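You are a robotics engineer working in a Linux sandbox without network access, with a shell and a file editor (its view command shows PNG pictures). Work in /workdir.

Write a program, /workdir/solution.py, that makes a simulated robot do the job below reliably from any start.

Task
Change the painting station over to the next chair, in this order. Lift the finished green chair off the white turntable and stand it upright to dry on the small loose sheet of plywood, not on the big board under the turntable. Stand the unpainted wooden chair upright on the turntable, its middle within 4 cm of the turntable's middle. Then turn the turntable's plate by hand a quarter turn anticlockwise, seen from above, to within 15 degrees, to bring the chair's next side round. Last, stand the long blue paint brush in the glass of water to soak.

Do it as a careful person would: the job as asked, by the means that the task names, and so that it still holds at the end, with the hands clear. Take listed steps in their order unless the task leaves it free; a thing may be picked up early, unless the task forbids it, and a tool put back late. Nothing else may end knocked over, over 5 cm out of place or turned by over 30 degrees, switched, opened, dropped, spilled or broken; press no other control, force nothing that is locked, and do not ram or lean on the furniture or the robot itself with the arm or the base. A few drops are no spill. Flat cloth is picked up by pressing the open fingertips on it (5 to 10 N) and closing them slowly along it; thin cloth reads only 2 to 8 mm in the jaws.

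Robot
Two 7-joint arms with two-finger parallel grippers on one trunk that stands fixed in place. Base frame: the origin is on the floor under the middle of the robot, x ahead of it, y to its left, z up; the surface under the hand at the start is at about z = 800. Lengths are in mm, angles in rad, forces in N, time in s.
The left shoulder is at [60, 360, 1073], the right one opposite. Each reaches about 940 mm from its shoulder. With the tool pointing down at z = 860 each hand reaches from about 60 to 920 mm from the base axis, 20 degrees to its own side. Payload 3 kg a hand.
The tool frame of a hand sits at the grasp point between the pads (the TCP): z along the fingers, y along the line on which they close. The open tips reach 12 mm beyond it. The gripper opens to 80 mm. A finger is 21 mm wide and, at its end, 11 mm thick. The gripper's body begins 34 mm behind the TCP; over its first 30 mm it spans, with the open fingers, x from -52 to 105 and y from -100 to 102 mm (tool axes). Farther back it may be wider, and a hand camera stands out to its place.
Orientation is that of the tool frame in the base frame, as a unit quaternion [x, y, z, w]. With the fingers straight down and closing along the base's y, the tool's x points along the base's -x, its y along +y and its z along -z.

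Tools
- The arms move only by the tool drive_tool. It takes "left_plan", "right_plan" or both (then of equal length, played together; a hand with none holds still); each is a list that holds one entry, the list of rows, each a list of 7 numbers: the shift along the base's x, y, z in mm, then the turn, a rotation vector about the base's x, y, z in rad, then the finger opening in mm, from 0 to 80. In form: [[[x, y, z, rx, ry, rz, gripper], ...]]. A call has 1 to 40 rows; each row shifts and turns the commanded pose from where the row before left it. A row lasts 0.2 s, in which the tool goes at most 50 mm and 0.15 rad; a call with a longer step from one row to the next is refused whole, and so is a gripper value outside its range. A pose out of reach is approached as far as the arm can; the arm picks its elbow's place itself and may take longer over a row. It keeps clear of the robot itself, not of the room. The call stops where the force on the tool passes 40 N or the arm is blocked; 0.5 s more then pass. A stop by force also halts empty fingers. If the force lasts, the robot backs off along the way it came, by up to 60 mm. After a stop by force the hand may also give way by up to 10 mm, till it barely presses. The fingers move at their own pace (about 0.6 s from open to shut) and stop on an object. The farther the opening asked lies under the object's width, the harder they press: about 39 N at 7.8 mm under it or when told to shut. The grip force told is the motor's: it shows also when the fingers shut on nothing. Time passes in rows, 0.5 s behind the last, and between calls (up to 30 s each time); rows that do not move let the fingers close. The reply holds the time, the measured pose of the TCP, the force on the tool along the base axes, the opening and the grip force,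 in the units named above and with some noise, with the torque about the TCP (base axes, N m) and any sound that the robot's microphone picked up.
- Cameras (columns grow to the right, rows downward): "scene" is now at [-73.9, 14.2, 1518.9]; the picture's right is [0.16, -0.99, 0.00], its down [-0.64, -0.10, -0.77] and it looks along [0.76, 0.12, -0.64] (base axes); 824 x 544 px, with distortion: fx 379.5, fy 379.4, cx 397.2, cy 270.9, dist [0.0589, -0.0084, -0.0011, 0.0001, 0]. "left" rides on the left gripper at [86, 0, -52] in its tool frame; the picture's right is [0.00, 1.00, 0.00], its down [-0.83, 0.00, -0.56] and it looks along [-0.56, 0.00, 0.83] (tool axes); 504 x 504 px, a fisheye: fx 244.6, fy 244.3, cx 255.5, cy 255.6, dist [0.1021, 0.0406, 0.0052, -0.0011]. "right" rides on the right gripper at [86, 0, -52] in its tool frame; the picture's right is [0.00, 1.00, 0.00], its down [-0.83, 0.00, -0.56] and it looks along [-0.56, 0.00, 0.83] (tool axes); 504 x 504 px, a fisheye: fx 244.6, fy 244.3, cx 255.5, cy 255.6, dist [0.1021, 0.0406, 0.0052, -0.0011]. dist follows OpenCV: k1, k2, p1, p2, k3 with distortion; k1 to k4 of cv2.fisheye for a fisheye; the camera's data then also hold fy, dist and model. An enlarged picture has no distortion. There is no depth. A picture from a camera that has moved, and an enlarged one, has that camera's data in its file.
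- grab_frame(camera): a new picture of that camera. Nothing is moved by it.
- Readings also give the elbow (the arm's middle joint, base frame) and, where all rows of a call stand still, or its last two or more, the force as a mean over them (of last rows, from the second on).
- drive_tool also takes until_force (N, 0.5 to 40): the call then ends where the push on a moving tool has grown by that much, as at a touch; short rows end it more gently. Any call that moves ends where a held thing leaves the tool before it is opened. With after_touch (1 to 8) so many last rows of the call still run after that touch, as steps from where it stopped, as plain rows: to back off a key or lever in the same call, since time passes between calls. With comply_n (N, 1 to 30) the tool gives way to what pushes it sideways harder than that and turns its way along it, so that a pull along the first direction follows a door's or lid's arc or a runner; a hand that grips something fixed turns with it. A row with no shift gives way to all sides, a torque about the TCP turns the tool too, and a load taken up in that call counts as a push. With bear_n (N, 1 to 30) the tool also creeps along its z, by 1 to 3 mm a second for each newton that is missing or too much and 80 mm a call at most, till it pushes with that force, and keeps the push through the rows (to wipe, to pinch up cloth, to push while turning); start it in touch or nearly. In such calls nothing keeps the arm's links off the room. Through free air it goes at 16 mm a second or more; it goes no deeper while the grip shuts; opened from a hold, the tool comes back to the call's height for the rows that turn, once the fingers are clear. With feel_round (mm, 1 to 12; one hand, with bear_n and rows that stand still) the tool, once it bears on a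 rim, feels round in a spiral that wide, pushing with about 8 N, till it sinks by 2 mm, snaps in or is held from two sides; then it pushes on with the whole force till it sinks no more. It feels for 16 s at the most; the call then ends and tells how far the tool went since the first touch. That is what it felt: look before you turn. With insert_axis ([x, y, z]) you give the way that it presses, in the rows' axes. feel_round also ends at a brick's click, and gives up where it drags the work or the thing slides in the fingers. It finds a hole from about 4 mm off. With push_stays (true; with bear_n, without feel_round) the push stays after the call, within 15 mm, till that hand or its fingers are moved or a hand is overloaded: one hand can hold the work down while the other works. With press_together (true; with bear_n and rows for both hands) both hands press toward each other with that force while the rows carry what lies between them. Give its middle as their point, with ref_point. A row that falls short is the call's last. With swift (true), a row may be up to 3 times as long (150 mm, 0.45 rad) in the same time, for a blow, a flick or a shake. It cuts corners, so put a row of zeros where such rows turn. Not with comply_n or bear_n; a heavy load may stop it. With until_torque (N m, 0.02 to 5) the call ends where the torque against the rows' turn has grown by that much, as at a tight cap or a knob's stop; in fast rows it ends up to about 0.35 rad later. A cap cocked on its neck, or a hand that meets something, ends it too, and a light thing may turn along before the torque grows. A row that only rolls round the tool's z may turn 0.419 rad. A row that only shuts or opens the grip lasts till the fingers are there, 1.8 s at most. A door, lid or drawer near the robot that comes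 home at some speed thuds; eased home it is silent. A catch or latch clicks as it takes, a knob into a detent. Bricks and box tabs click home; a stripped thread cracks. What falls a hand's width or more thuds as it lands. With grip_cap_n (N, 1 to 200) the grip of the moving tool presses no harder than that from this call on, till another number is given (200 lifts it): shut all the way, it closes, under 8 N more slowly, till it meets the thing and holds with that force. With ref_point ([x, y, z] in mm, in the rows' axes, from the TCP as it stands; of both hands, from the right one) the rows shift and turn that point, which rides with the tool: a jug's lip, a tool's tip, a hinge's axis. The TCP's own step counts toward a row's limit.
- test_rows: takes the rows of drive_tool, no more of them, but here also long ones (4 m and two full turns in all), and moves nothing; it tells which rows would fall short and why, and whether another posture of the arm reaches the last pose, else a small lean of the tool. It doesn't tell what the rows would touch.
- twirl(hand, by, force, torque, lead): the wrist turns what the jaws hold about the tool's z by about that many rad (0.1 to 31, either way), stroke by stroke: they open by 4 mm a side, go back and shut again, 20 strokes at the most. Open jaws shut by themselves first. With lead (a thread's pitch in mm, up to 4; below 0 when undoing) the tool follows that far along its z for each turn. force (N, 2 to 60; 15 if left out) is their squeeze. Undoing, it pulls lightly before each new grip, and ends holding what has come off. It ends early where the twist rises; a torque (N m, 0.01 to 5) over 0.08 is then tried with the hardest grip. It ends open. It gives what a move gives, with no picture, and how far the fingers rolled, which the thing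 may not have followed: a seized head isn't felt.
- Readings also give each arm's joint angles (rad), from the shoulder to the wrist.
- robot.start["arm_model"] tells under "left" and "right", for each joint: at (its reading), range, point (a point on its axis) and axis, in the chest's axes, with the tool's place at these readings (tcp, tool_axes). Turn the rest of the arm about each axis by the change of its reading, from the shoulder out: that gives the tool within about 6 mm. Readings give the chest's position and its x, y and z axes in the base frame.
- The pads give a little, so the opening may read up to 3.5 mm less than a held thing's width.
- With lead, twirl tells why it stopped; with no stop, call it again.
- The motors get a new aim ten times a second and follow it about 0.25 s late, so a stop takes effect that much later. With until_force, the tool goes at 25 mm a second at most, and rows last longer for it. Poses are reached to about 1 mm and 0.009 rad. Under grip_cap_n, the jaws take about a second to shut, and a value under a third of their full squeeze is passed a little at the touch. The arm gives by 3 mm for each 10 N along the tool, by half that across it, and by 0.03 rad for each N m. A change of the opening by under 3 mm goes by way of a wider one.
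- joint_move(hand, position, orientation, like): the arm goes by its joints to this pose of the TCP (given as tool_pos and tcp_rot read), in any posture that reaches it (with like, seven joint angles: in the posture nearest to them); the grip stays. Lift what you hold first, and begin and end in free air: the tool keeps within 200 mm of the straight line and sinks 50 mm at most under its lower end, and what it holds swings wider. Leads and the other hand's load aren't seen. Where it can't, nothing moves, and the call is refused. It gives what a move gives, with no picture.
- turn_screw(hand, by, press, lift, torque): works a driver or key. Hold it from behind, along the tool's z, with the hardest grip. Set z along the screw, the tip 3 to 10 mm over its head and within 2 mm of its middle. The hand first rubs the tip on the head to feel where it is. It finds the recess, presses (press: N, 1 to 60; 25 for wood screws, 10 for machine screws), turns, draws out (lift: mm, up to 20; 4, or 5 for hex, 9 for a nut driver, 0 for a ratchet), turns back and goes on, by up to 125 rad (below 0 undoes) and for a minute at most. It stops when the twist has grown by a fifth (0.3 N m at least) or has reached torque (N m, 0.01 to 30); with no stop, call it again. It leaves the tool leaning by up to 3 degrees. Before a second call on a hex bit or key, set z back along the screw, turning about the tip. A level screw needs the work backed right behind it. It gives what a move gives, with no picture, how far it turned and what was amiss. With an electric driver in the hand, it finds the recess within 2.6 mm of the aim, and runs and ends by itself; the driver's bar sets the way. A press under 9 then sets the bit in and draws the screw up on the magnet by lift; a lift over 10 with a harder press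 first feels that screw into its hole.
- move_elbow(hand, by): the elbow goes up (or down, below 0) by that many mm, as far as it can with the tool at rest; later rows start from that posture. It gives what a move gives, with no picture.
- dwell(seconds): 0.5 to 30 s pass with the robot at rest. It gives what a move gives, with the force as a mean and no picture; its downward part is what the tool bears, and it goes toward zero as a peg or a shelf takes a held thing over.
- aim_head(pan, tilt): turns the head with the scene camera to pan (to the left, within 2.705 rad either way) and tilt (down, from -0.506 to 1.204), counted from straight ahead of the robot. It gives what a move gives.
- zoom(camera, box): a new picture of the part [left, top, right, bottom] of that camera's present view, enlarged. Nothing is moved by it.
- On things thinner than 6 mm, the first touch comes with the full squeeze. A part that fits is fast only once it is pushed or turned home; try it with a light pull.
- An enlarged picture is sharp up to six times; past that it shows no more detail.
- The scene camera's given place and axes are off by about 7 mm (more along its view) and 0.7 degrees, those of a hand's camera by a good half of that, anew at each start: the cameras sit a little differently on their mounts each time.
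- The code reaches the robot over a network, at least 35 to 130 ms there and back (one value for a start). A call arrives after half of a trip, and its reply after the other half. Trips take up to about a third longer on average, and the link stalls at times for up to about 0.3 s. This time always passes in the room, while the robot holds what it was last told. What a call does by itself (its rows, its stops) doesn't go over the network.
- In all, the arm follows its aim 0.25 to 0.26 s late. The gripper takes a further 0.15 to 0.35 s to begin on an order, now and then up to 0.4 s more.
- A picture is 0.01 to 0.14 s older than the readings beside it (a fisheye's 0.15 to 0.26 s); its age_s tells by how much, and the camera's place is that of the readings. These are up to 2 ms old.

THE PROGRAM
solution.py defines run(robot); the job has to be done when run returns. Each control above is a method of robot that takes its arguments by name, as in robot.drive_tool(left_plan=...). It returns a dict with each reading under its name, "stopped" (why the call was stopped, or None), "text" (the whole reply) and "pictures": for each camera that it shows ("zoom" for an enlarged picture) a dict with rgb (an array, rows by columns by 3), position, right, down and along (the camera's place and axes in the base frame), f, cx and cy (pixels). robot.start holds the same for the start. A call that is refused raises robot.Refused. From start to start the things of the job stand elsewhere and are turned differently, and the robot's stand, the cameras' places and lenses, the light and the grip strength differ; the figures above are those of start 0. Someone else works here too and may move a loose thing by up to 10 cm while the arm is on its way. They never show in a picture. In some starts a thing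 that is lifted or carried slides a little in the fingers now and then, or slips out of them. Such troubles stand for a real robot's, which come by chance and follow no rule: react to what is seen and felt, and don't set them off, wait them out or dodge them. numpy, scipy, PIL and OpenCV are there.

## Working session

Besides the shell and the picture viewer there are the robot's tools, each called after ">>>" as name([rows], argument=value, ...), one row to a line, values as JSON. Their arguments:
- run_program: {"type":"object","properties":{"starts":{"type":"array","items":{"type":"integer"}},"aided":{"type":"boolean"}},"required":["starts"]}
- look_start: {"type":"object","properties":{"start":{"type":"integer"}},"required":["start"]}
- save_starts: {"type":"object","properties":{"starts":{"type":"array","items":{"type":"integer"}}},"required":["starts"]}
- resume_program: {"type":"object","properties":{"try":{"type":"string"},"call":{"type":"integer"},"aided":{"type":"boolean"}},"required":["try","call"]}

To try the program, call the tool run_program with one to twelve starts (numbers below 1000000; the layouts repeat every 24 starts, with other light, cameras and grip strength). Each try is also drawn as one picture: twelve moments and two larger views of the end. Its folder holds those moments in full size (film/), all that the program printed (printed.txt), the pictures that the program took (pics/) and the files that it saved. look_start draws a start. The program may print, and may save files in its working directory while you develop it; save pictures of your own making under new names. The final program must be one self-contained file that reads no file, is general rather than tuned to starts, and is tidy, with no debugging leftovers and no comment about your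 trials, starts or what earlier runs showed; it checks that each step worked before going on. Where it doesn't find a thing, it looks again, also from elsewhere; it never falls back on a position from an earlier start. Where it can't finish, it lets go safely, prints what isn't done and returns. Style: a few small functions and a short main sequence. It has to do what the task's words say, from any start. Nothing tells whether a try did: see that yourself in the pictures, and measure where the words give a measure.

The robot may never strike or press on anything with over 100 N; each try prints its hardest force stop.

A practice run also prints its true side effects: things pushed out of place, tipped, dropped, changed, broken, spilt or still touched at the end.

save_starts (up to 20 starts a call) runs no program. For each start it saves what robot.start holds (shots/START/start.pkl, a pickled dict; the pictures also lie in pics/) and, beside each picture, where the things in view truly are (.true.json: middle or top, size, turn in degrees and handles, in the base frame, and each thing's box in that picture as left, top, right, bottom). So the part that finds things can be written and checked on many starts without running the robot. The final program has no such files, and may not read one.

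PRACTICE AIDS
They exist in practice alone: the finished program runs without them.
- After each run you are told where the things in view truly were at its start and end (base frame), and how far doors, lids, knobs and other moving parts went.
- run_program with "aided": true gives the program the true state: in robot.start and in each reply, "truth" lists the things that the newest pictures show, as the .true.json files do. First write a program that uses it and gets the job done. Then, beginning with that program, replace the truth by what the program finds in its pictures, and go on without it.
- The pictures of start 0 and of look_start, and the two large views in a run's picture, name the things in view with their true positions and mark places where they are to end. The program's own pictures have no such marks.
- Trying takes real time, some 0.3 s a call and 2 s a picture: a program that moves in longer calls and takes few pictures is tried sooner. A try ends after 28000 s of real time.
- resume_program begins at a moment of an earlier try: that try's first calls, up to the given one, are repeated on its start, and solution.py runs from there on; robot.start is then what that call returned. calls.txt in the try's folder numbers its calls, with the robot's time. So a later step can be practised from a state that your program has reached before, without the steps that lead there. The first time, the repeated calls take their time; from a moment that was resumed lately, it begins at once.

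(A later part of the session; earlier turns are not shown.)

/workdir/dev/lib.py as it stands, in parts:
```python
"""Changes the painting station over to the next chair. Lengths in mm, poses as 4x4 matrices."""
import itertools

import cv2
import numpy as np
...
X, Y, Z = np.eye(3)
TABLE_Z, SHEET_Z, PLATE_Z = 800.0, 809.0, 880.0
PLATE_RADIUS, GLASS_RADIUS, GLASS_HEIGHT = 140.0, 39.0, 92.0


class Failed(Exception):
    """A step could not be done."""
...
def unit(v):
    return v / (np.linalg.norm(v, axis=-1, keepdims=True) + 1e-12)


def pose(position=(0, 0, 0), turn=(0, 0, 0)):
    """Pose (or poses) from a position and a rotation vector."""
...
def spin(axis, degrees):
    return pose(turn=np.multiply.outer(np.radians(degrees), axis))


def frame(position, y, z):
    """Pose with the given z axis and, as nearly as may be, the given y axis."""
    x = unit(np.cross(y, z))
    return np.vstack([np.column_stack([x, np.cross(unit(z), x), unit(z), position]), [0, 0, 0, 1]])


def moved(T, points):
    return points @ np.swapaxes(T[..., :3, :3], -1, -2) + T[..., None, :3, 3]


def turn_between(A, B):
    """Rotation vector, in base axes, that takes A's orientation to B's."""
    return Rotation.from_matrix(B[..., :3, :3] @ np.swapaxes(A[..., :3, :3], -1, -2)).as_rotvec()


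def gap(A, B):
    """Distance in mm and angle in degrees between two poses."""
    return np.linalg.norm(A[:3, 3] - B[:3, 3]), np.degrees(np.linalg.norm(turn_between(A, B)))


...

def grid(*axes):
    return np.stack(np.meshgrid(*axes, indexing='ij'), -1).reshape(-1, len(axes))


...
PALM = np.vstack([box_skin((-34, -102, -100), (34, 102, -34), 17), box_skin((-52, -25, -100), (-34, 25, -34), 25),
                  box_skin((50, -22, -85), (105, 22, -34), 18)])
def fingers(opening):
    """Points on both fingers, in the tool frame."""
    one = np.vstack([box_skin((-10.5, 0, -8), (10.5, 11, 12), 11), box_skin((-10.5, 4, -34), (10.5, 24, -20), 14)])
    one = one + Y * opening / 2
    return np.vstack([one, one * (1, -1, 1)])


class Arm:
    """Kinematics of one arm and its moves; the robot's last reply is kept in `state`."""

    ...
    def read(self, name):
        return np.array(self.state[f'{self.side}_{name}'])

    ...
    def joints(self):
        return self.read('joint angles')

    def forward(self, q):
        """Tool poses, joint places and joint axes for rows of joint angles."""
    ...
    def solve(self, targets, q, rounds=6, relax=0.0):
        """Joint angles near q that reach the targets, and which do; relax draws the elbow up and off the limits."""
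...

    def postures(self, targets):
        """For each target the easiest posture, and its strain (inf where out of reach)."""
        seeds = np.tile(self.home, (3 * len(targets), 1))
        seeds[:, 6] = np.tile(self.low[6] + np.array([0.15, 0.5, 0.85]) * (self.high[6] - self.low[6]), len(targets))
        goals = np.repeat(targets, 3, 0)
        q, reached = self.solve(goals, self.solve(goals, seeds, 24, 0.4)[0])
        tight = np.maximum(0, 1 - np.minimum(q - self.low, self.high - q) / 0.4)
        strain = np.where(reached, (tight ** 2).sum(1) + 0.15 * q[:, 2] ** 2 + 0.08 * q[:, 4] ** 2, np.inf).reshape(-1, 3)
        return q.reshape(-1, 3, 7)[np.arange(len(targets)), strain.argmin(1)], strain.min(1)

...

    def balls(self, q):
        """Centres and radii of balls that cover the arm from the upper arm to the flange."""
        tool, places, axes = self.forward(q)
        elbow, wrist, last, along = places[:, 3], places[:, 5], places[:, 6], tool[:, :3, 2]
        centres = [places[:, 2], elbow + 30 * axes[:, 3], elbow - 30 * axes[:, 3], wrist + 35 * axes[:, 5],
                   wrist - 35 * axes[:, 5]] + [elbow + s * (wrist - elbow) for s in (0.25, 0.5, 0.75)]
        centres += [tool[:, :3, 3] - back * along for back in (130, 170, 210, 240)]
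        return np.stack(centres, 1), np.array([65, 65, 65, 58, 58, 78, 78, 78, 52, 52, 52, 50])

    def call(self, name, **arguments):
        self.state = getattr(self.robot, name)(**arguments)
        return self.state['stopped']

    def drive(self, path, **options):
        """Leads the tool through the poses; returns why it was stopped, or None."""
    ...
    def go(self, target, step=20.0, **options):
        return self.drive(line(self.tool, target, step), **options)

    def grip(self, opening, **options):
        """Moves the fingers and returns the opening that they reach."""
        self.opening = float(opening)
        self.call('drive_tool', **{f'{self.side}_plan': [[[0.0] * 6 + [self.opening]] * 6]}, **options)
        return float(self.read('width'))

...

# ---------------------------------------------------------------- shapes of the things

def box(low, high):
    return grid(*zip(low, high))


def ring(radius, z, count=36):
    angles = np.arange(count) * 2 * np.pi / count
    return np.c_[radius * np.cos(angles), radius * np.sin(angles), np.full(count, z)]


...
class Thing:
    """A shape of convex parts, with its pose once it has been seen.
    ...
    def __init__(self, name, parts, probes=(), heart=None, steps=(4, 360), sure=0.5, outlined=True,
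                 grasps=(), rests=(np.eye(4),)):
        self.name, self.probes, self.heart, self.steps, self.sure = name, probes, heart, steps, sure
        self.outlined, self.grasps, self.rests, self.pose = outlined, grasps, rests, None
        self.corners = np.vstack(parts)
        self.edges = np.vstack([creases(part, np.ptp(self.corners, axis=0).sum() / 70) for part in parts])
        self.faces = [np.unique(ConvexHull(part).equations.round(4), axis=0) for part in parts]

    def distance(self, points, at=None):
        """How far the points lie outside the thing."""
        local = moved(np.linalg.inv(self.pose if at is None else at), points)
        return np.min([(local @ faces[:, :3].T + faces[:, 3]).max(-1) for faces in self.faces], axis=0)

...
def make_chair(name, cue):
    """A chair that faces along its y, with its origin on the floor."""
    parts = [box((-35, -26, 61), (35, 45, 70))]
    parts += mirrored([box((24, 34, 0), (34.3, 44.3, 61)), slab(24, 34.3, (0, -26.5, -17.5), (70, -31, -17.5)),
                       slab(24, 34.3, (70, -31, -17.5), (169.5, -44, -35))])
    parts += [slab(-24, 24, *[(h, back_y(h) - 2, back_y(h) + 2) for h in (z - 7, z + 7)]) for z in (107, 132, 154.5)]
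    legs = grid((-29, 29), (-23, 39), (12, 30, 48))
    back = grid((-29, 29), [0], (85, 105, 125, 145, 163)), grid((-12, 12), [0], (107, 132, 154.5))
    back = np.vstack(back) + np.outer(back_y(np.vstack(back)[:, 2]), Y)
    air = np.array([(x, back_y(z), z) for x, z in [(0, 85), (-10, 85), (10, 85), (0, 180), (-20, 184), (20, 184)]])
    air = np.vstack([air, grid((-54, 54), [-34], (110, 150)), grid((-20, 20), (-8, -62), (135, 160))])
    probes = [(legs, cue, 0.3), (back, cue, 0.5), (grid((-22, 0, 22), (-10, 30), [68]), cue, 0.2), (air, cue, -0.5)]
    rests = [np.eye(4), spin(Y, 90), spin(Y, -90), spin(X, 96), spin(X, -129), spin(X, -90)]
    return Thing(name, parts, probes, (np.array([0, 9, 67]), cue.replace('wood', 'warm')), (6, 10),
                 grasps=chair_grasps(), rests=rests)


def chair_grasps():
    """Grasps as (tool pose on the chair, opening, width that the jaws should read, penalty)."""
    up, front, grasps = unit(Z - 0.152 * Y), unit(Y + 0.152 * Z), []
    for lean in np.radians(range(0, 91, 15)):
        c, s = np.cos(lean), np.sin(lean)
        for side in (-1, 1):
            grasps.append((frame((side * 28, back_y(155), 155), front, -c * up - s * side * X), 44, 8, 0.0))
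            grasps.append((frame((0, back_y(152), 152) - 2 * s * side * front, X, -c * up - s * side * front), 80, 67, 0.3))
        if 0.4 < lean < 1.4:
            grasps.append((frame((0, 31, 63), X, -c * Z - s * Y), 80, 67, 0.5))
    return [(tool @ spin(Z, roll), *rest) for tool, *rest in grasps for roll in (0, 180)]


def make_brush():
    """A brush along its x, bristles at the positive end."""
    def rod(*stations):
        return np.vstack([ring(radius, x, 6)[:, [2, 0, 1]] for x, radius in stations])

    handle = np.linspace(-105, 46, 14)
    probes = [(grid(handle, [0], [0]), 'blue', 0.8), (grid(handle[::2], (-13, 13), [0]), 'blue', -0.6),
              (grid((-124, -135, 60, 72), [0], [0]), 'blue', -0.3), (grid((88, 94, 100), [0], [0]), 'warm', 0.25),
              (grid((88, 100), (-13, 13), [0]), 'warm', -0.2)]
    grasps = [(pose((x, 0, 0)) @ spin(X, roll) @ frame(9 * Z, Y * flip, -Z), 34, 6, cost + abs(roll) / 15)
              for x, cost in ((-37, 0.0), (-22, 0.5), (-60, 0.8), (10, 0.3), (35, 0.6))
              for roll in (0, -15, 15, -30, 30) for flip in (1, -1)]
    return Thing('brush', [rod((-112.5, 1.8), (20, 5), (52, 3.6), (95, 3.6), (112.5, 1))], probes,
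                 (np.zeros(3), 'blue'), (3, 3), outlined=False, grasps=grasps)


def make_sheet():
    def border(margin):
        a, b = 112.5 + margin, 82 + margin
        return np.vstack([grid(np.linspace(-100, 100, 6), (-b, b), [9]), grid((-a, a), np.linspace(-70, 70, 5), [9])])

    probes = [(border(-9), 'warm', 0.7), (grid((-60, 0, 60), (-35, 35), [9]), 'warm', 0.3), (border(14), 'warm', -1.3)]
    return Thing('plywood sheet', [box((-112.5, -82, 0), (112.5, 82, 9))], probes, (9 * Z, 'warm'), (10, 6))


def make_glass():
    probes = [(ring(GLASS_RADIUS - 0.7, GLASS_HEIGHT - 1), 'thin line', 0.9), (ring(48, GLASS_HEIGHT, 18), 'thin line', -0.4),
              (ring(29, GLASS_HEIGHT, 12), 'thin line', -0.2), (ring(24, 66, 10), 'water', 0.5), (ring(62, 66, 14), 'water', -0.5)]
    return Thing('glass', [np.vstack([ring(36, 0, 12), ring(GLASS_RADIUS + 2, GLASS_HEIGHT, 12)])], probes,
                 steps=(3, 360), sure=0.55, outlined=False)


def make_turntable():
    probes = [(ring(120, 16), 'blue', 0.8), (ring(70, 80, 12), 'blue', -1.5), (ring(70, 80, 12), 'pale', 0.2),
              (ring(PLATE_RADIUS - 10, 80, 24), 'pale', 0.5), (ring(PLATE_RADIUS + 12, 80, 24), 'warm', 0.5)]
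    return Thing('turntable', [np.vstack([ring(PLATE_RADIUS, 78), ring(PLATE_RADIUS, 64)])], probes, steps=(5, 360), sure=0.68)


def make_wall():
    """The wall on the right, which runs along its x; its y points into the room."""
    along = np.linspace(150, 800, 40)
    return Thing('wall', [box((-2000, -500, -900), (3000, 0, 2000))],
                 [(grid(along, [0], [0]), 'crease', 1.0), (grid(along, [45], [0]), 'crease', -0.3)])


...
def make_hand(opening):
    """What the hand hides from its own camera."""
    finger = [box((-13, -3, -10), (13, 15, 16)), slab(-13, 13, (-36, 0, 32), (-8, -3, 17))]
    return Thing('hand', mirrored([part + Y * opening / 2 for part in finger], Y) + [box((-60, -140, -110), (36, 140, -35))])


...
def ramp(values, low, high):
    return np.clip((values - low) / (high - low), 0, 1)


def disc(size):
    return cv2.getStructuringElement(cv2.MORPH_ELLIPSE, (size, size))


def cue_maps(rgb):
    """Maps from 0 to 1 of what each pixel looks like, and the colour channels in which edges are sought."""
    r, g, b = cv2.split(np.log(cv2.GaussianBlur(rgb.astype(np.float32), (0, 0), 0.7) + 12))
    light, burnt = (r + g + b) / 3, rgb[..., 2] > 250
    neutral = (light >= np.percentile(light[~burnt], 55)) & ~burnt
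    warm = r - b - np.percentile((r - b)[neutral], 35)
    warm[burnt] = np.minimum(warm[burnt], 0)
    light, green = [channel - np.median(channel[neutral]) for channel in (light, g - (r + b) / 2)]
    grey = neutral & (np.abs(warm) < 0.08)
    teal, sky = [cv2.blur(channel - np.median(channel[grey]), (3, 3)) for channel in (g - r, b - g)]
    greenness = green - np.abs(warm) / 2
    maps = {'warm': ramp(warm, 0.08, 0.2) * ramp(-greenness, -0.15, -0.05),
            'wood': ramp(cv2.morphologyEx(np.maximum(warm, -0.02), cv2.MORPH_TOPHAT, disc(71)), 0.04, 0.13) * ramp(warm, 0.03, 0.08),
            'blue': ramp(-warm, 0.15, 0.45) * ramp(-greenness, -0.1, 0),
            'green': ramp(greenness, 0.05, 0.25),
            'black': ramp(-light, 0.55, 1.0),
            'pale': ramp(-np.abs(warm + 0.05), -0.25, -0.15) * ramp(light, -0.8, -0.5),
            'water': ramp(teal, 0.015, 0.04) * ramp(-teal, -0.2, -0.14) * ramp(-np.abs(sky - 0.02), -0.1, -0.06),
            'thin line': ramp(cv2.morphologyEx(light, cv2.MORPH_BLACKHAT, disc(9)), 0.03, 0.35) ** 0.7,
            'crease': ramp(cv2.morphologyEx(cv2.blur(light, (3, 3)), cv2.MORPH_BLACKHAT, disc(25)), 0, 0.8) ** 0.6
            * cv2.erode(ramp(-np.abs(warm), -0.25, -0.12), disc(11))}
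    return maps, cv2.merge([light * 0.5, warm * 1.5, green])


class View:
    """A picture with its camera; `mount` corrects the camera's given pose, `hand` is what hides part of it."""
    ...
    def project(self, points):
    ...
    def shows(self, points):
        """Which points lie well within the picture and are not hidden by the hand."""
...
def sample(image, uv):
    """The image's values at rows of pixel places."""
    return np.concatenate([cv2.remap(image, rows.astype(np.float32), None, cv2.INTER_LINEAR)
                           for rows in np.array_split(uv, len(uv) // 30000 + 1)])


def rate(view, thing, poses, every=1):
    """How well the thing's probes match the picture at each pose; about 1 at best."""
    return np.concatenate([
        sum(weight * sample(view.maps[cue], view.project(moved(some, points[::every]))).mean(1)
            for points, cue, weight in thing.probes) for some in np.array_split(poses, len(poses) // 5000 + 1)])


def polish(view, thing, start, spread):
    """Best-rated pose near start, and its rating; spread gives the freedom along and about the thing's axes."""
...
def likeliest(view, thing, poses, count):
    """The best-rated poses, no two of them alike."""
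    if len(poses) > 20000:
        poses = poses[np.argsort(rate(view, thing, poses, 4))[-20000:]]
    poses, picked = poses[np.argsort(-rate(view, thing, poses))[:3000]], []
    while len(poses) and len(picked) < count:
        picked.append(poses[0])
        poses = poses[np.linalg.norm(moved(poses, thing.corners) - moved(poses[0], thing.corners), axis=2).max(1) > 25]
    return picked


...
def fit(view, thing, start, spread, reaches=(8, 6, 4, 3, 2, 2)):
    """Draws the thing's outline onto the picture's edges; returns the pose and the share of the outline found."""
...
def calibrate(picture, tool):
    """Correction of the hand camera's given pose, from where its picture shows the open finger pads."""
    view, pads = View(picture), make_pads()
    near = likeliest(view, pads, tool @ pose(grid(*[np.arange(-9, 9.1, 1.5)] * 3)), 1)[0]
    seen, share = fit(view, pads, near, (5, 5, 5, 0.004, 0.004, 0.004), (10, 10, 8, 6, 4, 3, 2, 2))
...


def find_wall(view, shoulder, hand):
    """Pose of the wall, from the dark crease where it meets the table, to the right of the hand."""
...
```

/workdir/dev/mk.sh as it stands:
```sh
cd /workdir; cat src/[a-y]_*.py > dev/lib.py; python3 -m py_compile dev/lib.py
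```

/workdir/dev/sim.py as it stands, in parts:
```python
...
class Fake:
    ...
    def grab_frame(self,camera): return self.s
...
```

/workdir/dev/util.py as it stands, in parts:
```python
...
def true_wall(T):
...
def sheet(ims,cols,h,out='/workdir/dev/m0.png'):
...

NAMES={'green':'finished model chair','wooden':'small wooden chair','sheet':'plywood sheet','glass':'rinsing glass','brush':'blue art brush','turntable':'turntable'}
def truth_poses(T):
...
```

```bash
cd /workdir; python3 - <<'EOF'
p='src/a_geom.py'; s=open(p).read()
s=s.replace("import itertools\n","import itertools\nfrom collections import namedtuple\n")
s=s.replace("PLATE_RADIUS, GLASS_RADIUS, GLASS_HEIGHT = 140.0, 39.0, 92.0\n","PLATE_RADIUS, GLASS_RADIUS, GLASS_HEIGHT = 140.0, 39.0, 92.0\nHIGH = PLATE_Z + 185  # above everything on the table\n")
old=s[s.index("def gap("):s.index("def grid(")]
new='''def heading(T):
    """Degrees by which a pose is turned about the vertical."""
    return np.degrees(np.arctan2(T[1, 0], T[0, 0]))


def line(A, B, step=20.0, step_turn=0.08):
    """Evenly spaced poses from A (left out) to B; for rows of poses, equally many in each row."""
    A, B = np.broadcast_arrays(A, B)
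    shift, turn = (B - A)[..., None, :3, 3], turn_between(A, B)[..., None, :]
    count = int(max(np.linalg.norm(shift, axis=-1).max() / step, np.linalg.norm(turn, axis=-1).max() / step_turn)) + 1
    share = np.arange(1, count + 1)[:, None] / count
    return pose(A[..., None, :3, 3] + share * shift, share * turn) @ pose(turn=turn_between(np.eye(4), A)[..., None, :])


def hoisted(T, points, level):
    """The poses raised, where need be, till none of their points is under the level."""
    return pose(np.maximum(0, level - moved(T, points)[..., 2].min(-1))[..., None] * Z) @ T


def cheapest(costs, surcharge, enough=0.0):
    """Index and sum of the least cost plus surcharge(index); a surcharge under `enough` ends the search."""
    best, least = None, np.inf
    for i in np.argsort(costs):
        if costs[i] + enough >= least:
            break
        total = costs[i] + surcharge(i)
        if total < least:
            best, least = i, total
    return best, least


'''
s=s.replace(old,new); open(p,'w').write(s)

p='src/b_arm.py'; s=open(p).read()
old=s[s.index("    def postures("):s.index("    def balls(")]
new='''    def strain(self, q):
        """How awkward the postures are."""
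        tight = np.maximum(0, 1 - np.minimum(q - self.low, self.high - q) / 0.4)
        return (tight ** 2).sum(-1) + 0.15 * q[..., 2] ** 2 + 0.08 * q[..., 4] ** 2

    def postures(self, targets):
        """For each target the easiest posture, and its strain (inf where out of reach)."""
        seeds = np.tile(self.home, (3 * len(targets), 1))
        seeds[:, 6] = np.tile(self.low[6] + np.array([0.15, 0.5, 0.85]) * (self.high[6] - self.low[6]), len(targets))
        goals = np.repeat(targets, 3, 0)
        q, reached = self.solve(goals, self.solve(goals, seeds, 24, 0.4)[0])
        strain = np.where(reached, self.strain(q), np.inf).reshape(-1, 3)
        return q.reshape(-1, 3, 7)[np.arange(len(targets)), strain.argmin(1)], strain.min(1)

    def follow(self, q, stops):
        """Joint angles along straight moves from postures q through rows of stops, and each way's effort (or inf)."""
        paths = np.concatenate([line(a, b, 35, 0.14) for a, b in zip(stops, stops[1:])], 1)
        tracks = np.tile(np.broadcast_to(q, (len(paths), 7))[:, None], (1, paths.shape[1] + 1, 1))
        able = np.ones(len(paths), bool)
        for k in range(paths.shape[1]):
            if able.any():
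                tracks[able, k + 1], reached = self.solve(paths[able, k], tracks[able, k], 5)
                able[able] = reached
        steps = np.linalg.norm(np.diff(tracks, axis=1), axis=2)
        return tracks, np.where(able & (steps.max(1) < 0.7), self.strain(tracks).max(1) + 0.15 * steps.sum(1), np.inf)

'''
s=s.replace(old,new)
s=s.replace('''    return np.vstack([one, one * (1, -1, 1)])
''','''    return np.vstack([one, one * (1, -1, 1)])


HAND = np.vstack([PALM, fingers(80)])
''')
open(p,'w').write(s)

p='src/c_things.py'; s=open(p).read()
s=s.replace('''# ---------------------------------------------------------------- shapes of the things

''','''# ---------------------------------------------------------------- shapes of the things

# The tool's pose on a thing, the opening to come with, the width that the jaws should read, and a cost.
Grasp = namedtuple('Grasp', 'tool opening width cost')


''')
s=s.replace('''        self.outlined, self.grasps, self.rests, self.pose = outlined, grasps, rests, None
''','''        self.outlined, self.grasps, self.rests, self.pose = outlined, list(grasps), rests, None
''')
s=s.replace('''    def distance(self, points, at=None):
        """How far the points lie outside the thing."""
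        local = moved(np.linalg.inv(self.pose if at is None else at), points)
''','''    def shift(self, A, B):
        """How far the thing's corners lie apart between two poses; a round thing's turn doesn't count."""
        points = self.corners if self.steps[1] < 360 else np.zeros((1, 3))
        return np.linalg.norm(moved(A, points) - moved(B, points), axis=-1).max(-1)

    def distance(self, points):
        """How far the points lie outside the thing."""
        local = moved(np.linalg.inv(self.pose), points)
''')
s=s.replace('''    rests = [np.eye(4), spin(Y, 90), spin(Y, -90), spin(X, 96), spin(X, -129), spin(X, -90)]
    return Thing(name, parts, probes, (np.array([0, 9, 67]), cue.replace('wood', 'warm')), (6, 10),
''','''    rests = [np.eye(4), spin(Y, 90), spin(Y, -90), spin(X, 96), spin(X, -129), spin(X, -90)]
    rests += [spin(axis, tilt) for tilt in (18, 36, 54, 72) for axis in (X, -X, Y, -Y)]
    return Thing(name, parts, probes, (np.array([0, 9, 67]), cue.replace('wood', 'warm')), (6, 10), 0.65,
''')
s=s.replace('''    """Grasps as (tool pose on the chair, opening, width that the jaws should read, penalty)."""
''','''    """Grasps on one post, across both posts and across the seat, from above and from aside."""
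''')
s=s.replace("return [(tool @ spin(Z, roll), *rest)","return [Grasp(tool @ spin(Z, roll), *rest)")
old=s[s.index("    grasps = [(pose((x, 0, 0))"):s.index("def make_sheet")]
new='''    grasps = [Grasp(frame((x, 0, 9), Y * flip, -Z), 34, 6, cost)
              for x, cost in ((-37, 0.0), (-22, 0.5), (-55, 0.6), (0, 0.6), (30, 0.8)) for flip in (1, -1)]
    return Thing('brush', [rod((-112.5, 1.8), (20, 5), (52, 3.6), (95, 3.6), (112.5, 1))], probes,
                 (np.zeros(3), 'blue'), (3, 3), 0.6, False, grasps)


'''
s=s.replace(old,new)
s=s.replace("probes, (9 * Z, 'warm'), (10, 6))","probes, (9 * Z, 'warm'), (10, 6), 0.75)")
s=s.replace("steps=(3, 360), sure=0.55","steps=(3, 360), sure=0.75")
old=s[s.index("    probes = [(ring(120, 16)"):s.index("def make_wall")]
new='''    probes = [(ring(120, 16), 'blue', 0.8), (ring(70, 80, 12), 'blue', -1.5), (ring(PLATE_RADIUS - 12, 80, 24), 'pale', 0.4),
              (ring(PLATE_RADIUS + 12, 80, 24), 'warm', 0.4), (ring(PLATE_RADIUS, 74), 'edge', 0.6),
              (ring(PLATE_RADIUS - 25, 80, 24), 'edge', -0.4)]
    return Thing('turntable', [np.vstack([ring(PLATE_RADIUS, 78), ring(PLATE_RADIUS, 64)])], probes, steps=(5, 360), sure=0.68)


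'''
s=s.replace(old,new)
open(p,'w').write(s)

p='src/d_vision.py'; s=open(p).read()
s=s.replace('''    greenness = green - np.abs(warm) / 2
    maps = {''','''    greenness, colour = green - np.abs(warm) / 2, cv2.merge([light * 0.5, warm * 1.5, green])
    maps = {'edge': ramp(np.linalg.norm(cv2.morphologyEx(cv2.blur(colour, (3, 3)), cv2.MORPH_GRADIENT, disc(7)), axis=2), 0.04, 0.15),
            ''')
s=s.replace("    return maps, cv2.merge([light * 0.5, warm * 1.5, green])","    return maps, colour")
s=s.replace("poses = poses[np.linalg.norm(moved(poses, thing.corners) - moved(poses[0], thing.corners), axis=2).max(1) > 25]","poses = poses[thing.shift(poses, poses[0]) > 25]")
open(p,'w').write(s)
EOF
cat > src/e_find.py <<'EOF'


def resting(view, thing, spots, rest):
    """Poses in which the thing could lie that way on the spots, as far as the picture allows."""
    heart, cue = thing.heart or (np.zeros(3), None)
    centres = spots + (max(0.0, -moved(rest, thing.corners)[:, 2].min()) + rest[2, :3] @ heart) * Z
    if cue and len(centres):
        centres = centres[sample(view.maps[cue], view.project(centres[:, None]))[:, 0] > 0.15]
    turns = spin(Z, np.arange(0, 360, thing.steps[1])) @ rest @ pose(-heart)
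    return (pose(centres)[:, None] @ turns).reshape(-1, 4, 4) if len(centres) else turns[:0]


def settle(view, thing, start, level=True):
    """Refines a likely pose, level or (a thing that may tip) in every way, and returns it with its score."""
    turn = 0.0 if thing.steps[1] == 360 else 0.15
    if not thing.outlined:
        return polish(view, thing, start, np.array([3, 3, 0, 0, 0, turn / 5]))
    options = [((15, 15, 0, 0, 0, turn), 0.0)] if level and start[2, 2] > 0.9999 else []
    if len(thing.rests) > 1:
        options.append(((10, 10, 10, turn, turn, turn), 0.08))
    found = []
    for spread, doubt in options:
        at, share = fit(view, thing, start, spread)
        score = (share + rate(view, thing, at[None])[0]) / 2
        found.append((score - doubt, at, score))
    return max(found, key=lambda entry: entry[0])[1:]


def best_of(sightings):
    return max(sightings, key=lambda sighting: sighting[1], default=(None, 0.0))


def spot(view, thing, poses, count=6):
    """Best pose of the thing in the picture, starting from the likeliest of these, and its score."""
    return best_of([settle(view, thing, start) for start in (likeliest(view, thing, poses, count) if len(poses) else [])])
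EOF
cat > src/f_station.py <<'EOF'


# ---------------------------------------------------------------- the room, and moving in it

class Room:
    """What is known of the things on the table, and the working (right) arm's way among them."""

    def __init__(self, robot):
        self.robot, self.arm, self.idle = robot, Arm(robot, 'right'), Arm(robot, 'left')
        self.green, self.wooden = make_chair('green chair', 'green'), make_chair('wooden chair', 'wood')
        self.turntable, self.sheet, self.glass, self.brush = make_turntable(), make_sheet(), make_glass(), make_brush()
        self.things = [self.turntable, self.sheet, self.glass, self.brush, self.green, self.wooden]
        self.wall = make_wall()

    def point(self, ahead, aside, z=TABLE_Z):
        """The point that far along the wall from the shoulder, and that far out from it."""
        return moved(self.wall.pose, np.array([[ahead, aside, z - TABLE_Z]]))[0]

    def obstacles(self, but=None):
        return [thing for thing in [self.wall, *self.things] if thing.pose is not None and thing is not but]

    def clearances(self, q, opening, touched=None, floor=TABLE_Z):
        """Distances of the arm and hand from each obstacle (columns), for rows of joint angles."""
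        tools = self.arm.forward(q)[0]
        centres, radii = self.arm.balls(q)
        points = np.concatenate([centres, moved(tools, PALM), moved(tools, fingers(opening))], 1)
        balls, solid = len(radii), len(radii) + len(PALM)
        radii = np.r_[radii, np.zeros(points.shape[1] - balls)]
        heights = points[..., 2] - radii
        gaps = [heights[:, :balls] - max(floor, TABLE_Z + 50), heights[:, :solid] - floor - 10,
                heights - floor + (40 if touched else 0)]
        gaps += [(thing.distance(points) - radii)[:, :solid if thing is touched else None] for thing in self.obstacles()]
        off_base = points[:, 8:] - self.arm.shoulder
        off_base[..., 2] = np.maximum(off_base[..., 2], 0)
        gaps.append(np.linalg.norm(off_base, axis=2) - radii[8:] - 130)
        other, other_radii = self.idle.balls(self.idle.joints[None])
        other = np.vstack([other[0], self.idle.shoulder - np.outer([0, 150, 300], Z)])
        apart = np.linalg.norm(points[:, ::3, None] - other, axis=3) - np.r_[other_radii + 25, 160, 110, 110]
        gaps.append(apart.min(2) - radii[::3])
        return np.stack([gap.min(1) for gap in gaps], 1)

    def load_clearances(self, q, thing, hold):
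        """The same for a thing that the tool holds at that pose."""
        points = moved(self.arm.forward(q)[0] @ np.linalg.inv(hold), thing.edges[::3, 0])
        gaps = [points[..., 2] - TABLE_Z - 15] + [other.distance(points) for other in self.obstacles(thing)]
        return np.stack([gap.min(1) for gap in gaps], 1) - 8

    def route(self, goal):
        """Postures by which the empty hand gets to the goal posture, high above the table."""
        arm, ends = self.arm, np.array([self.arm.joints, goal])
        want = self.clearances(ends, 80, floor=HIGH - 40).min(1) - 2
        shifts = [self.wall.pose[:3, :3] @ s for s in ([-30, 30, 60], [-70, 90, 130], [-150, 200, 200])]
        tools = arm.forward(ends)[0]
        outs, ins = [[[]] + [[q] for q in arm.solve(pose(shifts) @ tool, np.tile(end, (3, 1)), 12)[0]]
                     for end, tool in zip(ends, tools)]
        middle = arm.forward(ends.mean(0, keepdims=True))[0]
        middle[0, :3, 3] = self.point(430, 420, 1250)
        hubs = [[], list(arm.solve(middle, ends.mean(0, keepdims=True), 20, 0.3)[0])]
        for hub, (out, into) in itertools.product(hubs, sorted(itertools.product(range(4), repeat=2), key=sum)):
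            stops = [ends[0]] + outs[out] + hub + ins[into] + [goal]
            way = np.vstack([np.linspace(a, b, int(np.abs(b - a).max() / 0.07) + 2) for a, b in zip(stops, stops[1:])])
            off = np.linalg.norm(arm.forward(way)[0][:, None, :3, 3] - tools[:, :3, 3], axis=2)
            if (self.clearances(way, 80, floor=HIGH - 40).min(1) > np.minimum(30, (want + 0.1 * off).min(1))).all():
                return stops[1:]
        return None

    def rise(self):
        """Lifts the hand above everything on the table."""
        high = hoisted(self.arm.tool, HAND, HIGH + 5)
        if high[2, 3] > self.arm.tool[2, 3] + 8:
            self.arm.go(high, step=30)

    def travel(self, goal):
        self.rise()
        stops = self.route(goal)
        if stops is None:
            raise Failed('there is no free way for the arm')
        for q in stops:
            self.arm.swing(q)

    def park_idle_arm(self):
        idle = self.idle
        idle.go(pose(max(0, 1200 - idle.tool[2, 3]) * Z) @ idle.tool, step=40)
        idle.swing(idle.postures((pose(idle.shoulder + (130, 250, 150)) @ spin(Y, 180))[None])[0][0])


def tightness(gaps):
    """Cost of passing obstacles at these distances (rows along a way); inf if it comes too near one."""
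    if (gaps < np.minimum(6, gaps[0] - 1)).any():
        return np.inf
    return float(((np.clip(36 - gaps.min(0), 0, 30) / 30) ** 2).sum())
EOF
cat > src/g_eyes.py <<'EOF'


# ---------------------------------------------------------------- looking for things

class Eyes:
    """Keeps the room's things up to date with the working hand's camera."""

    SURVEY = ((700, 220), (330, 300), (330, 680), (520, 150), (200, 200), (560, 560), (180, 520), (400, 880))

    def __init__(self, room):
        self.room, self.arm, self.mount, self.places = room, room.arm, np.eye(4), []
        picture = room.robot.start['pictures']['right']
        self.lens = np.linalg.inv(self.arm.tool) @ frame(picture['position'], picture['down'], picture['along'])

    def look(self):
        """A picture, once the arm is at rest."""
        self.arm.call('dwell', seconds=0.5)
        hand = make_hand(float(self.arm.read('width')))
        hand.pose = self.arm.tool
        return View(self.room.robot.grab_frame(camera='right')['pictures']['right'], self.mount, hand)

    def get_bearings(self):
        """Corrects the camera's mount and finds the wall, turning the hand for another look if need be."""
        arm, fitted = self.arm, 0.0
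        for turn in (-25, 50, -75, 100):
            view = self.look()
            mount, share = calibrate(view.picture, arm.tool)
            if share > fitted:
                self.mount, fitted = mount, share
            self.room.wall.pose, score = find_wall(View(view.picture, self.mount), arm.shoulder, arm.tool[:3, 3])
            if fitted > 0.55 and score > 0.33:
                return
            arm.go(pose(20 * Z) @ arm.tool @ spin(Z, turn))
        raise Failed('the wall beside the table was not made out')

    def look_at(self, point, fresh=False):
        """Moves the camera to see the point; fresh asks for a side that it has not been on lately."""
        room, arm = self.room, self.arm
        room.rise()
        if arm.opening < 80:
            arm.grip(80)
        turns, leans, rolls = grid(np.arange(0, 360, 30), (12, 28, 44), np.arange(0, 360, 90)).T
        aims = pose(point) @ spin(Z, turns) @ spin(Y, 180 - leans) @ spin(Z, rolls)
        under = HIGH + 10 - moved(aims @ spin(X, -14) @ np.linalg.inv(self.lens), HAND)[..., 2].min(1)
        distances = np.maximum(330, under / np.cos(np.radians(leans)))
        cameras = aims @ pose(-distances[:, None] * Z) @ spin(X, -14)
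        q, costs = arm.postures(cameras @ np.linalg.inv(self.lens))
        costs += 0.25 * np.linalg.norm(q - arm.joints, axis=1) + np.abs(leans - 28) / 50 + distances / 400
        for place in self.places[-6:] if fresh else []:
            costs += 3 * np.exp(-(np.linalg.norm(cameras[:, :3, 3] - place, axis=1) / 170) ** 2)
        for i in np.argsort(costs)[:np.isfinite(costs).sum()]:
            if room.clearances(q[i][None], 80).min() > 40 and room.route(q[i]):
                room.travel(q[i])
                break
        view = self.look()
        self.places.append(view.camera[:3, 3])
        return view

    def spots(self, view, thing, radius):
        """Points of the table, the sheet and the plate that the picture shows, within a radius of the thing."""
        room = self.room
        across = np.arange(-min(radius, 1020), min(radius, 1020), thing.steps[0])
        spots = grid(across, across, [TABLE_Z]) + (thing.pose[:3, 3] if radius < 1020 else self.arm.shoulder) * (1, 1, 0)
        spots = spots[(room.wall.distance(spots) > 0) & (np.linalg.norm((spots - self.arm.shoulder)[:, :2], axis=1) < 1020)]
        for support, top in ((room.sheet, SHEET_Z), (room.turntable, PLATE_Z)):
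            if support.pose is not None and thing.grasps:
                spots[support.distance(spots * (1, 1, 0) + (top - 5) * Z) < 0, 2] = top
        return spots[view.shows(spots + 40 * Z)]

    def search(self, view, thing, radius, fallen=False):
        """Best pose of the thing in the picture, and its score; fallen lets it lie in any way."""
        spots, best = self.spots(view, thing, radius), (None, 0.0)
        for rest in thing.rests if fallen else thing.rests[:1]:
            best = best_of([best, spot(view, thing, resting(view, thing, spots, rest))])
            if best[1] > thing.sure + 0.13:
                break
        if thing is self.room.brush and fallen:
            best = best_of([best, spot(view, thing, self.room.glass.pose @ SOAKING)])
        return best

    def survey(self):
        """Looks over the table till every thing has been seen for sure."""
        scores = {thing: thing.sure for thing in self.room.things}
        for count, place in enumerate(2 * self.SURVEY):
            view = self.look_at(self.room.point(*place), fresh=count >= len(self.SURVEY))
            for thing in self.room.things:
                at, score = self.search(view, thing, np.inf)
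                score -= max(0.0, np.linalg.norm(at[:3, 3] - view.camera[:3, 3]) - 500) / 2000 if score else 0.0
                if score > scores[thing]:
                    thing.pose, scores[thing] = at, score
            missing = [thing.name for thing in self.room.things if thing.pose is None]
            if count >= 2 and not missing:
                return
        raise Failed('not found: ' + ', '.join(missing))

    def notice(self, view, but):
        """Follows up the loose things in the picture that have been moved."""
        for thing in self.room.things[1:]:
            if thing is not but and view.shows(moved(thing.pose, thing.corners)).mean() > 0.6:
                before = settle(view, thing, thing.pose)
                at, score = before if before[1] > thing.sure else self.search(view, thing, 150)
                if score > thing.sure and thing.shift(at, thing.pose) > 20:
                    thing.pose = at

    def confirm(self, view, thing):
        """Refines the thing's pose, if the picture shows it about where it was; tells whether it does."""
        at, score = settle(view, thing, thing.pose)
        if score > thing.sure - 0.1 and thing.shift(at, thing.pose) < 25:
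            thing.pose = at
            return True
        return False

    def locate(self, thing):
        """Finds the thing anew: round its last place from several sides, then all over the table."""
        near = moved(thing.pose, thing.corners).mean(0)
        for count, point in enumerate([near] * 3 + [self.room.point(*place) for place in self.SURVEY]):
            view = self.look_at(point, fresh=count > 0)
            self.notice(view, thing)
            at, score = self.search(view, thing, (150, 280)[count] if count < 2 else np.inf, fallen=True)
            if score > thing.sure:
                thing.pose = at
                return view
        raise Failed(f'the {thing.name} was not found')

    def hold_of(self, view, thing, hold):
        """The tool's pose on the held thing as the picture shows it, which may have slid or swung in the jaws."""
        across, along, swing = grid(np.arange(-30, 31, 3), np.arange(-6, 25, 3), np.arange(-60, 61, 2)).T
        poses = self.arm.tool @ pose(np.c_[across, 0 * along, along]) @ spin(Y, swing) @ np.linalg.inv(hold)
        ratings = rate(view, thing, poses) - 0.002 * (np.abs(across) + np.abs(along) + np.abs(swing))
        at, score = poses[ratings.argmax()], ratings.max()
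        if thing.outlined:
            at, score = settle(view, thing, at, level=False)
        return np.linalg.inv(at) @ self.arm.tool if score > 0.45 else hold
EOF
cat >> src/c_things.py <<'EOF'


# The brush's poses when it leans on the rim of the glass, in the glass's frame.
SOAKING = np.concatenate([spin(Z, np.arange(0, 360, 4)) @ pose((foot, 0, 9)) @ spin(Y, slope) @ pose(-112.5 * X)
                          for foot, slope in ((33, 50), (31, 53), (26, 56), (18, 60), (8, 65))])
EOF
cat > src/h_hand.py <<'EOF'


# ---------------------------------------------------------------- carrying

# Ways to set a thing down: its poses on a base, the poses from which the base is looked at before, and their costs.
Goals = namedtuple('Goals', 'base poses lookouts costs')
BACK = pose(-70 * Z)


def plan_carry(room, q, thing, grasp, goals):
    """The way from posture q with the thing in hand: (tool poses from the lift to the goal, which goal, cost)."""
    arm, count = room.arm, len(goals.poses)
    start = arm.forward(q[None])[0][0]
    corners = moved(np.linalg.inv(grasp.tool), thing.corners)
    ends, lookouts = goals.base.pose @ goals.poses @ grasp.tool, goals.base.pose @ goals.lookouts @ grasp.tool
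    level = max(moved(lookouts, corners)[..., 2].min(), min(moved(start, corners)[:, 2].min() + 30, PLATE_Z + 30))
    extra = np.repeat([0, 70, 150], count)
    lifts = hoisted(np.tile(start, (3 * count, 1, 1)), corners, level + extra)
    ends, lookouts = np.tile(ends, (3, 1, 1)), pose(extra[:, None] * Z) @ np.tile(lookouts, (3, 1, 1))
    overs = pose((lookouts - ends)[:, 2:3, 3] * Z) @ ends
    there, effort = arm.follow(q, [start, lifts, lookouts, overs])
    down, effort_down = arm.follow(there[:, -1], [overs, ends, ends @ BACK, hoisted(ends @ BACK, HAND, HIGH + 5)])

    def surcharge(i):
        hand = room.clearances(np.vstack([there[i], down[i]]), grasp.opening, thing, ignored=thing)
        return tightness(hand) + tightness(room.load_clearances(there[i], thing, grasp.tool))

    i, cost = cheapest(np.tile(goals.costs, 3) + extra / 150 + effort + effort_down / 2, surcharge, 0.3)
    return (None, None, cost) if i is None else ([lifts[i], lookouts[i], overs[i], ends[i]], i % count, cost)


def plan_pick(room, thing, goals):
    """Index of a grasp with which the thing can be brought to a goal, and the posture from which to come down."""
    arm = room.arm
    tools = thing.pose @ np.array([grasp.tool for grasp in thing.grasps])
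    q, costs = arm.postures(tools)
    tracks, effort = arm.follow(q, [tools, tools @ BACK, hoisted(tools @ BACK, HAND, HIGH + 5)])
    costs += effort + [grasp.cost for grasp in thing.grasps] + 1.5 * np.maximum(0, -tools[:, 2, 0])

    def surcharge(i):
        near = tightness(room.clearances(tracks[i, ::-1], thing.grasps[i].opening, thing))
        return near + 0.5 * plan_carry(room, q[i], thing, thing.grasps[i], goals)[2] if np.isfinite(near) else near

    i = cheapest(costs, surcharge, 1.0)[0]
    return None if i is None else (i, tracks[i, -1])


def free_places(room, thing):
    """Goals on the bare table, to put a thing down and take it anew."""
    ahead, aside, turns = grid((330, 430), (200, 320, 440), np.arange(0, 360, 45)).T
    along = np.linalg.solve(room.wall.pose, room.turntable.pose[:, 3])[0] - 865
    poses = pose(np.c_[ahead + along, aside, 0 * aside - thing.corners[:, 2].min()]) @ spin(Z, turns)
    points = moved(room.wall.pose @ poses, thing.edges[::3, 0])
    free = np.min([other.distance(points).min(1) for other in room.obstacles(thing)], axis=0)
    handy = np.cos(np.radians(turns - (180 if thing is room.brush else 270)))
    costs = np.where(free > 40, 1 - handy + np.maximum(0, 1 - free / 120), np.inf)
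    return Goals(room.wall, poses, pose(70 * Z) @ poses, costs)


def touch_down(arm, target, force, beyond=14):
    """Lowers the tool to about the target, gently at the end; tells whether it met something there."""
    if arm.go(pose(9 * Z) @ target, step=4, until_force=force + 1):
        raise Failed(f"the hand was stopped on its way down: {arm.state['stopped']}")
    return bool(arm.go(pose(-beyond * Z) @ target, step=1.2, until_force=force))


def pick(room, eyes, thing, choice):
    """Takes the thing with the chosen grasp; returns the grasp as it came out."""
    arm, (i, hover) = room.arm, choice
    grasp = thing.grasps[i]
    thing.grasps[i] = grasp._replace(cost=grasp.cost + 0.4)
    room.travel(hover)
    view = eyes.look()
    eyes.notice(view, thing)
    if view.shows(moved(thing.pose, thing.corners)).mean() > 0.8 and not eyes.confirm(view, thing):
        raise Failed(f'the {thing.name} is not where it was')
    arm.opening = grasp.opening
    arm.reach(thing.pose @ grasp.tool @ BACK)
    if not eyes.confirm(eyes.look(), thing):
        raise Failed(f'the {thing.name} is not where it was')
    target = thing.pose @ grasp.tool
    try:
        arm.reach(target @ pose(-35 * Z), step=10)
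        if thing is room.brush:
            if touch_down(arm, target, 2.5, 3.5):
                arm.go(pose(0.8 * Z) @ arm.tool)
        else:
            arm.reach(target, step=4, until_force=3)
        width = arm.grip(0)
        if abs(width - grasp.width) > 4.5:
            raise Failed(f'the jaws closed to {width:.0f} mm, not on the {thing.name}')
    except Failed:
        arm.grip(grasp.opening)
        arm.go(target @ BACK, step=10)
        raise
    offset = np.linalg.solve(thing.pose, arm.tool)
    return grasp._replace(tool=offset)


def holding(arm, grasp):
    return arm.read('width') > grasp.width - 4.5


def put(room, eyes, thing, grasp, goals):
    """Carries the held thing to one of the goals and lets go of it there."""
    arm = room.arm
    try:
        for _ in range(4):
            stops, goal, _ = plan_carry(room, arm.joints, thing, grasp, goals)
            if stops is None:
                raise Failed(f'there is no way to set the {thing.name} down')
            arm.reach(stops[0], step=10)
            arm.reach(stops[1], step=25)
            view = eyes.look()
            grasp = grasp._replace(tool=eyes.hold_of(view, thing, grasp.tool))
            eyes.notice(view, thing)
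            if goals.base is not room.wall:
                eyes.confirm(view, goals.base)
            end = goals.base.pose @ goals.poses[goal] @ grasp.tool
            if np.linalg.norm(moved(end, HAND) - moved(stops[3], HAND), axis=1).max() < 30:
                break
        arm.reach(pose((arm.tool - end)[2, 3] * Z) @ end)
        if not touch_down(arm, end, 2.0) or not holding(arm, grasp):
            raise Failed(f'the {thing.name} met nothing to stand on')
    finally:
        thing.pose = arm.tool @ np.linalg.inv(grasp.tool)
    release(room, grasp)


def release(room, grasp):
    room.arm.grip(grasp.opening)
    room.arm.go(room.arm.tool @ BACK, step=10)
    room.rise()


def put_aside(room, eyes, thing, grasp):
    """Gets rid of a held thing gently: on a free place, or else straight below."""
    try:
        put(room, eyes, thing, grasp, free_places(room, thing))
    except Failed:
        if holding(room.arm, grasp):
            room.arm.go(pose(-300 * Z) @ room.arm.tool, step=3, until_force=2.5)
            release(room, grasp)


def bring(room, eyes, thing, goals, arrived):
    """Moves the thing to one of the goals, trying again till it is seen to have arrived."""
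    for _ in range(10):
        grasp = None
        try:
            choice, way = plan_pick(room, thing, goals), goals
            if choice is None:
                way = free_places(room, thing)
                choice = plan_pick(room, thing, way)
            if choice is None:
                raise Failed(f'there is no way to take the {thing.name}')
            grasp = pick(room, eyes, thing, choice)
            put(room, eyes, thing, grasp, way)
        except Failed as trouble:
            print(f'Trying again: {trouble}')
            if grasp and holding(room.arm, grasp):
                put_aside(room, eyes, thing, grasp)
        eyes.locate(thing)
        if arrived():
            return
    raise Failed(f'the {thing.name} could not be put in its place')


def drag_plate(room, degrees):
    """Turns the plate by about that much with the shut fingertips near its rim."""
    arm, centre = room.arm, room.turntable.pose[:3, 3] * (1, 1, 0) + PLATE_Z * Z
    outward = np.degrees(np.arctan2(*(centre - arm.shoulder)[1::-1]))
    middles, tilts, yaws, shares = grid(outward + np.arange(110, 251, 10), (35, 50, 65), (-30, -15, 0, 15, 30), (0, 0.4)).T
    arcs = []
    for turn in np.linspace(-degrees / 2, degrees / 2, int(abs(degrees) / 3) + 2):
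        tips = (pose(centre) @ spin(Z, middles + turn) @ pose((PLATE_RADIUS - 18, 0, 15.5)))[:, :3, 3]
        arcs.append(pose(tips) @ spin(Z, outward + yaws + shares * turn) @ spin(Y, 180 - tilts) @ spin(Z, 180))
    first, last = [hoisted(pose(30 * Z) @ end @ pose(-20 * Z), HAND, HIGH + 5) for end in (arcs[0], arcs[-1])]
    q, strain = arm.postures(first)
    tracks, effort = arm.follow(q, [first, pose(30 * Z) @ arcs[0], *arcs[::4], arcs[-1], pose(30 * Z) @ arcs[-1], last])
    i = cheapest(strain + effort + np.abs(tilts - 50) / 60, lambda i: tightness(room.clearances(tracks[i], 0, room.turntable)))[0]
    if i is None:
        raise Failed("the plate's rim is out of reach")
    room.travel(q[i])
    arm.grip(0)
    arm.reach(pose(30 * Z) @ arcs[0][i])
    if touch_down(arm, arcs[0][i], 2.5, 6):
        height = pose((arm.tool - arcs[0][i])[2, 3] * Z)
        arm.drive(np.array([height @ tools[i] for tools in arcs[:1] * 3 + arcs + arcs[-1:]]), bear_n=4, insert_axis=[0, 0, -1])
    arm.go(pose(30 * Z) @ arm.tool, step=6)
    arm.go(hoisted(arm.tool @ pose(-20 * Z), HAND, HIGH + 5))
EOF
cat > src/m_main.py <<'EOF'


# ---------------------------------------------------------------- the job

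def standing(chair, level):
    return chair.pose[2, 2] > 0.98 and abs(chair.pose[2, 3] - level) < 12


def move_green_chair(room, eyes):
    along, turns = grid((0, -30, 30), np.arange(0, 360, 15)).T
    poses = pose(np.outer(along, X) + (SHEET_Z - TABLE_Z) * Z) @ spin(Z, turns) @ pose(-9 * Y)

    def arrived():
        feet = moved(np.linalg.inv(room.sheet.pose) @ room.green.pose, grid((-35, 35), (-27, 45), [0]))
        return standing(room.green, SHEET_Z) and (np.abs(feet[:, :2]) < (104, 74)).all()

    bring(room, eyes, room.green, Goals(room.sheet, poses, pose(60 * Z) @ poses, np.abs(along) / 40), arrived)


def off_centre(room):
    return np.linalg.norm((room.wooden.pose - room.turntable.pose)[:2, 3])


def move_wooden_chair(room, eyes):
    nearer, turns = grid((0, 10, 20), np.arange(0, 360, 15)).T
    towards = unit((room.arm.shoulder - room.turntable.pose[:3, 3]) * (1, 1, 0))
    poses = pose(np.outer(nearer, towards) + (PLATE_Z - TABLE_Z) * Z) @ spin(Z, turns)
    bring(room, eyes, room.wooden, Goals(room.turntable, poses, pose(30 * Z) @ poses, nearer / 15),
          lambda: standing(room.wooden, PLATE_Z) and off_centre(room) < 30)


def turn_plate(room, eyes):
    """Turns the plate a quarter turn; the chair on it shows how far it has gone."""
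    wanted = heading(room.wooden.pose) + 90
    for _ in range(5):
        missing = (wanted - heading(room.wooden.pose) + 180) % 360 - 180
        if abs(missing) < 6:
            return
        try:
            drag_plate(room, np.clip(missing, -95, 95))
        except Failed as trouble:
            print(f'Trying again: {trouble}')
        eyes.locate(room.wooden)
        if not standing(room.wooden, PLATE_Z) or off_centre(room) > 36:
            raise Failed('the wooden chair has left the middle of the plate')
    raise Failed('the plate did not turn as far as it should')


def soak_brush(room, eyes):
    turns, slopes, sides = grid(np.arange(0, 360, 20), (72, 62), (-110, 110)).T
    tips = np.outer(42 / np.tan(np.radians(slopes)), X) + 8 * Z
    poses = spin(Z, turns) @ pose(tips) @ spin(Y, slopes) @ pose(-112.5 * X)
    lookouts = pose(115 * Z) @ poses @ pose(np.outer(sides, Y) + 70 * Z)

    def arrived():
        tip = moved(np.linalg.inv(room.glass.pose) @ room.brush.pose, 112.5 * X[None])[0]
        return room.brush.pose[2, 0] < -0.6 and np.hypot(*tip[:2]) < GLASS_RADIUS + 10

    bring(room, eyes, room.brush, Goals(room.glass, poses, lookouts, (72 - slopes) / 30), arrived)


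def run(robot):
    room = Room(robot)
    eyes = Eyes(room)
    steps = [(move_green_chair, 'stand the green chair on the plywood sheet'),
             (move_wooden_chair, 'stand the wooden chair on the turntable'),
             (turn_plate, 'turn the plate a quarter turn'),
             (soak_brush, 'stand the brush in the glass')]
    try:
        eyes.get_bearings()
        room.park_idle_arm()
        eyes.survey()
        while steps:
            steps[0][0](room, eyes)
            print(f'Done: {steps.pop(0)[1]}')
    except (Failed, robot.Refused) as trouble:
        print(f'Gave up: {trouble}. Not done: ' + '; '.join(text for _, text in steps))
        room.rise()
EOF
python3 - <<'EOF'
p='/workdir/src/b_arm.py'; s=open(p).read()
s=s.replace('''    def grip(self''','''    def reach(self, target, step=20.0, **options):
        """Like go, but the tool has to get there."""
        if self.go(target, step, **options):
            raise Failed(f"the hand was stopped: {self.state['stopped']}")
        if np.linalg.norm(moved(self.tool, HAND) - moved(target, HAND), axis=1).max() > 8:
            raise Failed('the arm fell short of a pose')

    def grip(self''')
open(p,'w').write(s)
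p='/workdir/src/f_station.py'; s=open(p).read()
s=s.replace("def clearances(self, q, opening, touched=None, floor=TABLE_Z):","def clearances(self, q, opening, touched=None, ignored=None, floor=TABLE_Z):")
s=s.replace("for thing in self.obstacles()]","for thing in self.obstacles(ignored)]")
open(p,'w').write(s)
EOF
sh dev/mk.sh; cat > dev/t9.py <<'EOF'
# plans for every layout from the truth
from util import *
import lib
ids=eval(sys.argv[1])
for i in ids:
    Rb,T=start(i); TP=truth_poses(T); room=Room(Rb); room.wall.pose=true_wall(T)@pose(4*Y)
    if len(TP)<6: print(i,'missing',set(NAMES)-set(TP)); continue
    for k,v in TP.items(): getattr(room,k).pose=v
    room.turntable.pose=pose(room.turntable.pose[:3,3]); room.glass.pose=pose(room.glass.pose[:3,3])
    room.idle.state=dict(Rb.start); room.idle.state['left_joint angles']=[-0.57,-0.9,-0.33,2.46,-0.25,1.56,-0.78]
    out=[]
    def bring(room,eyes,thing,goals,arrived):
        t0=time.time(); c=plan_pick(room,thing,goals)
        if c is None:
            c=plan_pick(room,thing,free_places(room,thing)); out.append(f'{thing.name[:5]} NONE, aside:{c is not None}'); thing.pose=goals.base.pose@goals.poses[0]; return
        g=thing.grasps[c[0]]; tool=thing.pose@g.tool; q,st=room.arm.postures(tool[None]); stops,gi,cost=plan_carry(room,q[0],thing,g,goals)
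        cl=room.clearances(q,g.opening,thing).min(); r=room.route(c[1])
        thing.pose=goals.base.pose@goals.poses[gi]
        out.append(f'{thing.name[:5]} w{g.width:2d} c{g.cost:.1f} tilt{np.degrees(np.arccos(-tool[2,2])):3.0f} cam{tool[2,0]:4.1f} st{st[0]:.1f} cl{cl:3.0f} put{cost:.1f} gc{goals.costs[gi]:.1f} r{len(r) if r else None} {time.time()-t0:.0f}s')
    lib.bring=bring
    move_green_chair(room,None); move_wooden_chair(room,None); soak_brush(room,None)
    print(i,' | '.join(out),flush=True)
EOF
cd dev; export OMP_NUM_THREADS=1; python3 t9.py "range(0,12)" > /tmp/a.txt 2>&1 & OMP_NUM_THREADS=1 python3 t9.py "range(12,24)" > /tmp/b.txt 2>&1; wait; cat /tmp/a.txt /tmp/b.txt
```

```text
Still running in the background as job /tmp/bash_jobs.1000/49491f4e19a8 (pid 2152).
```

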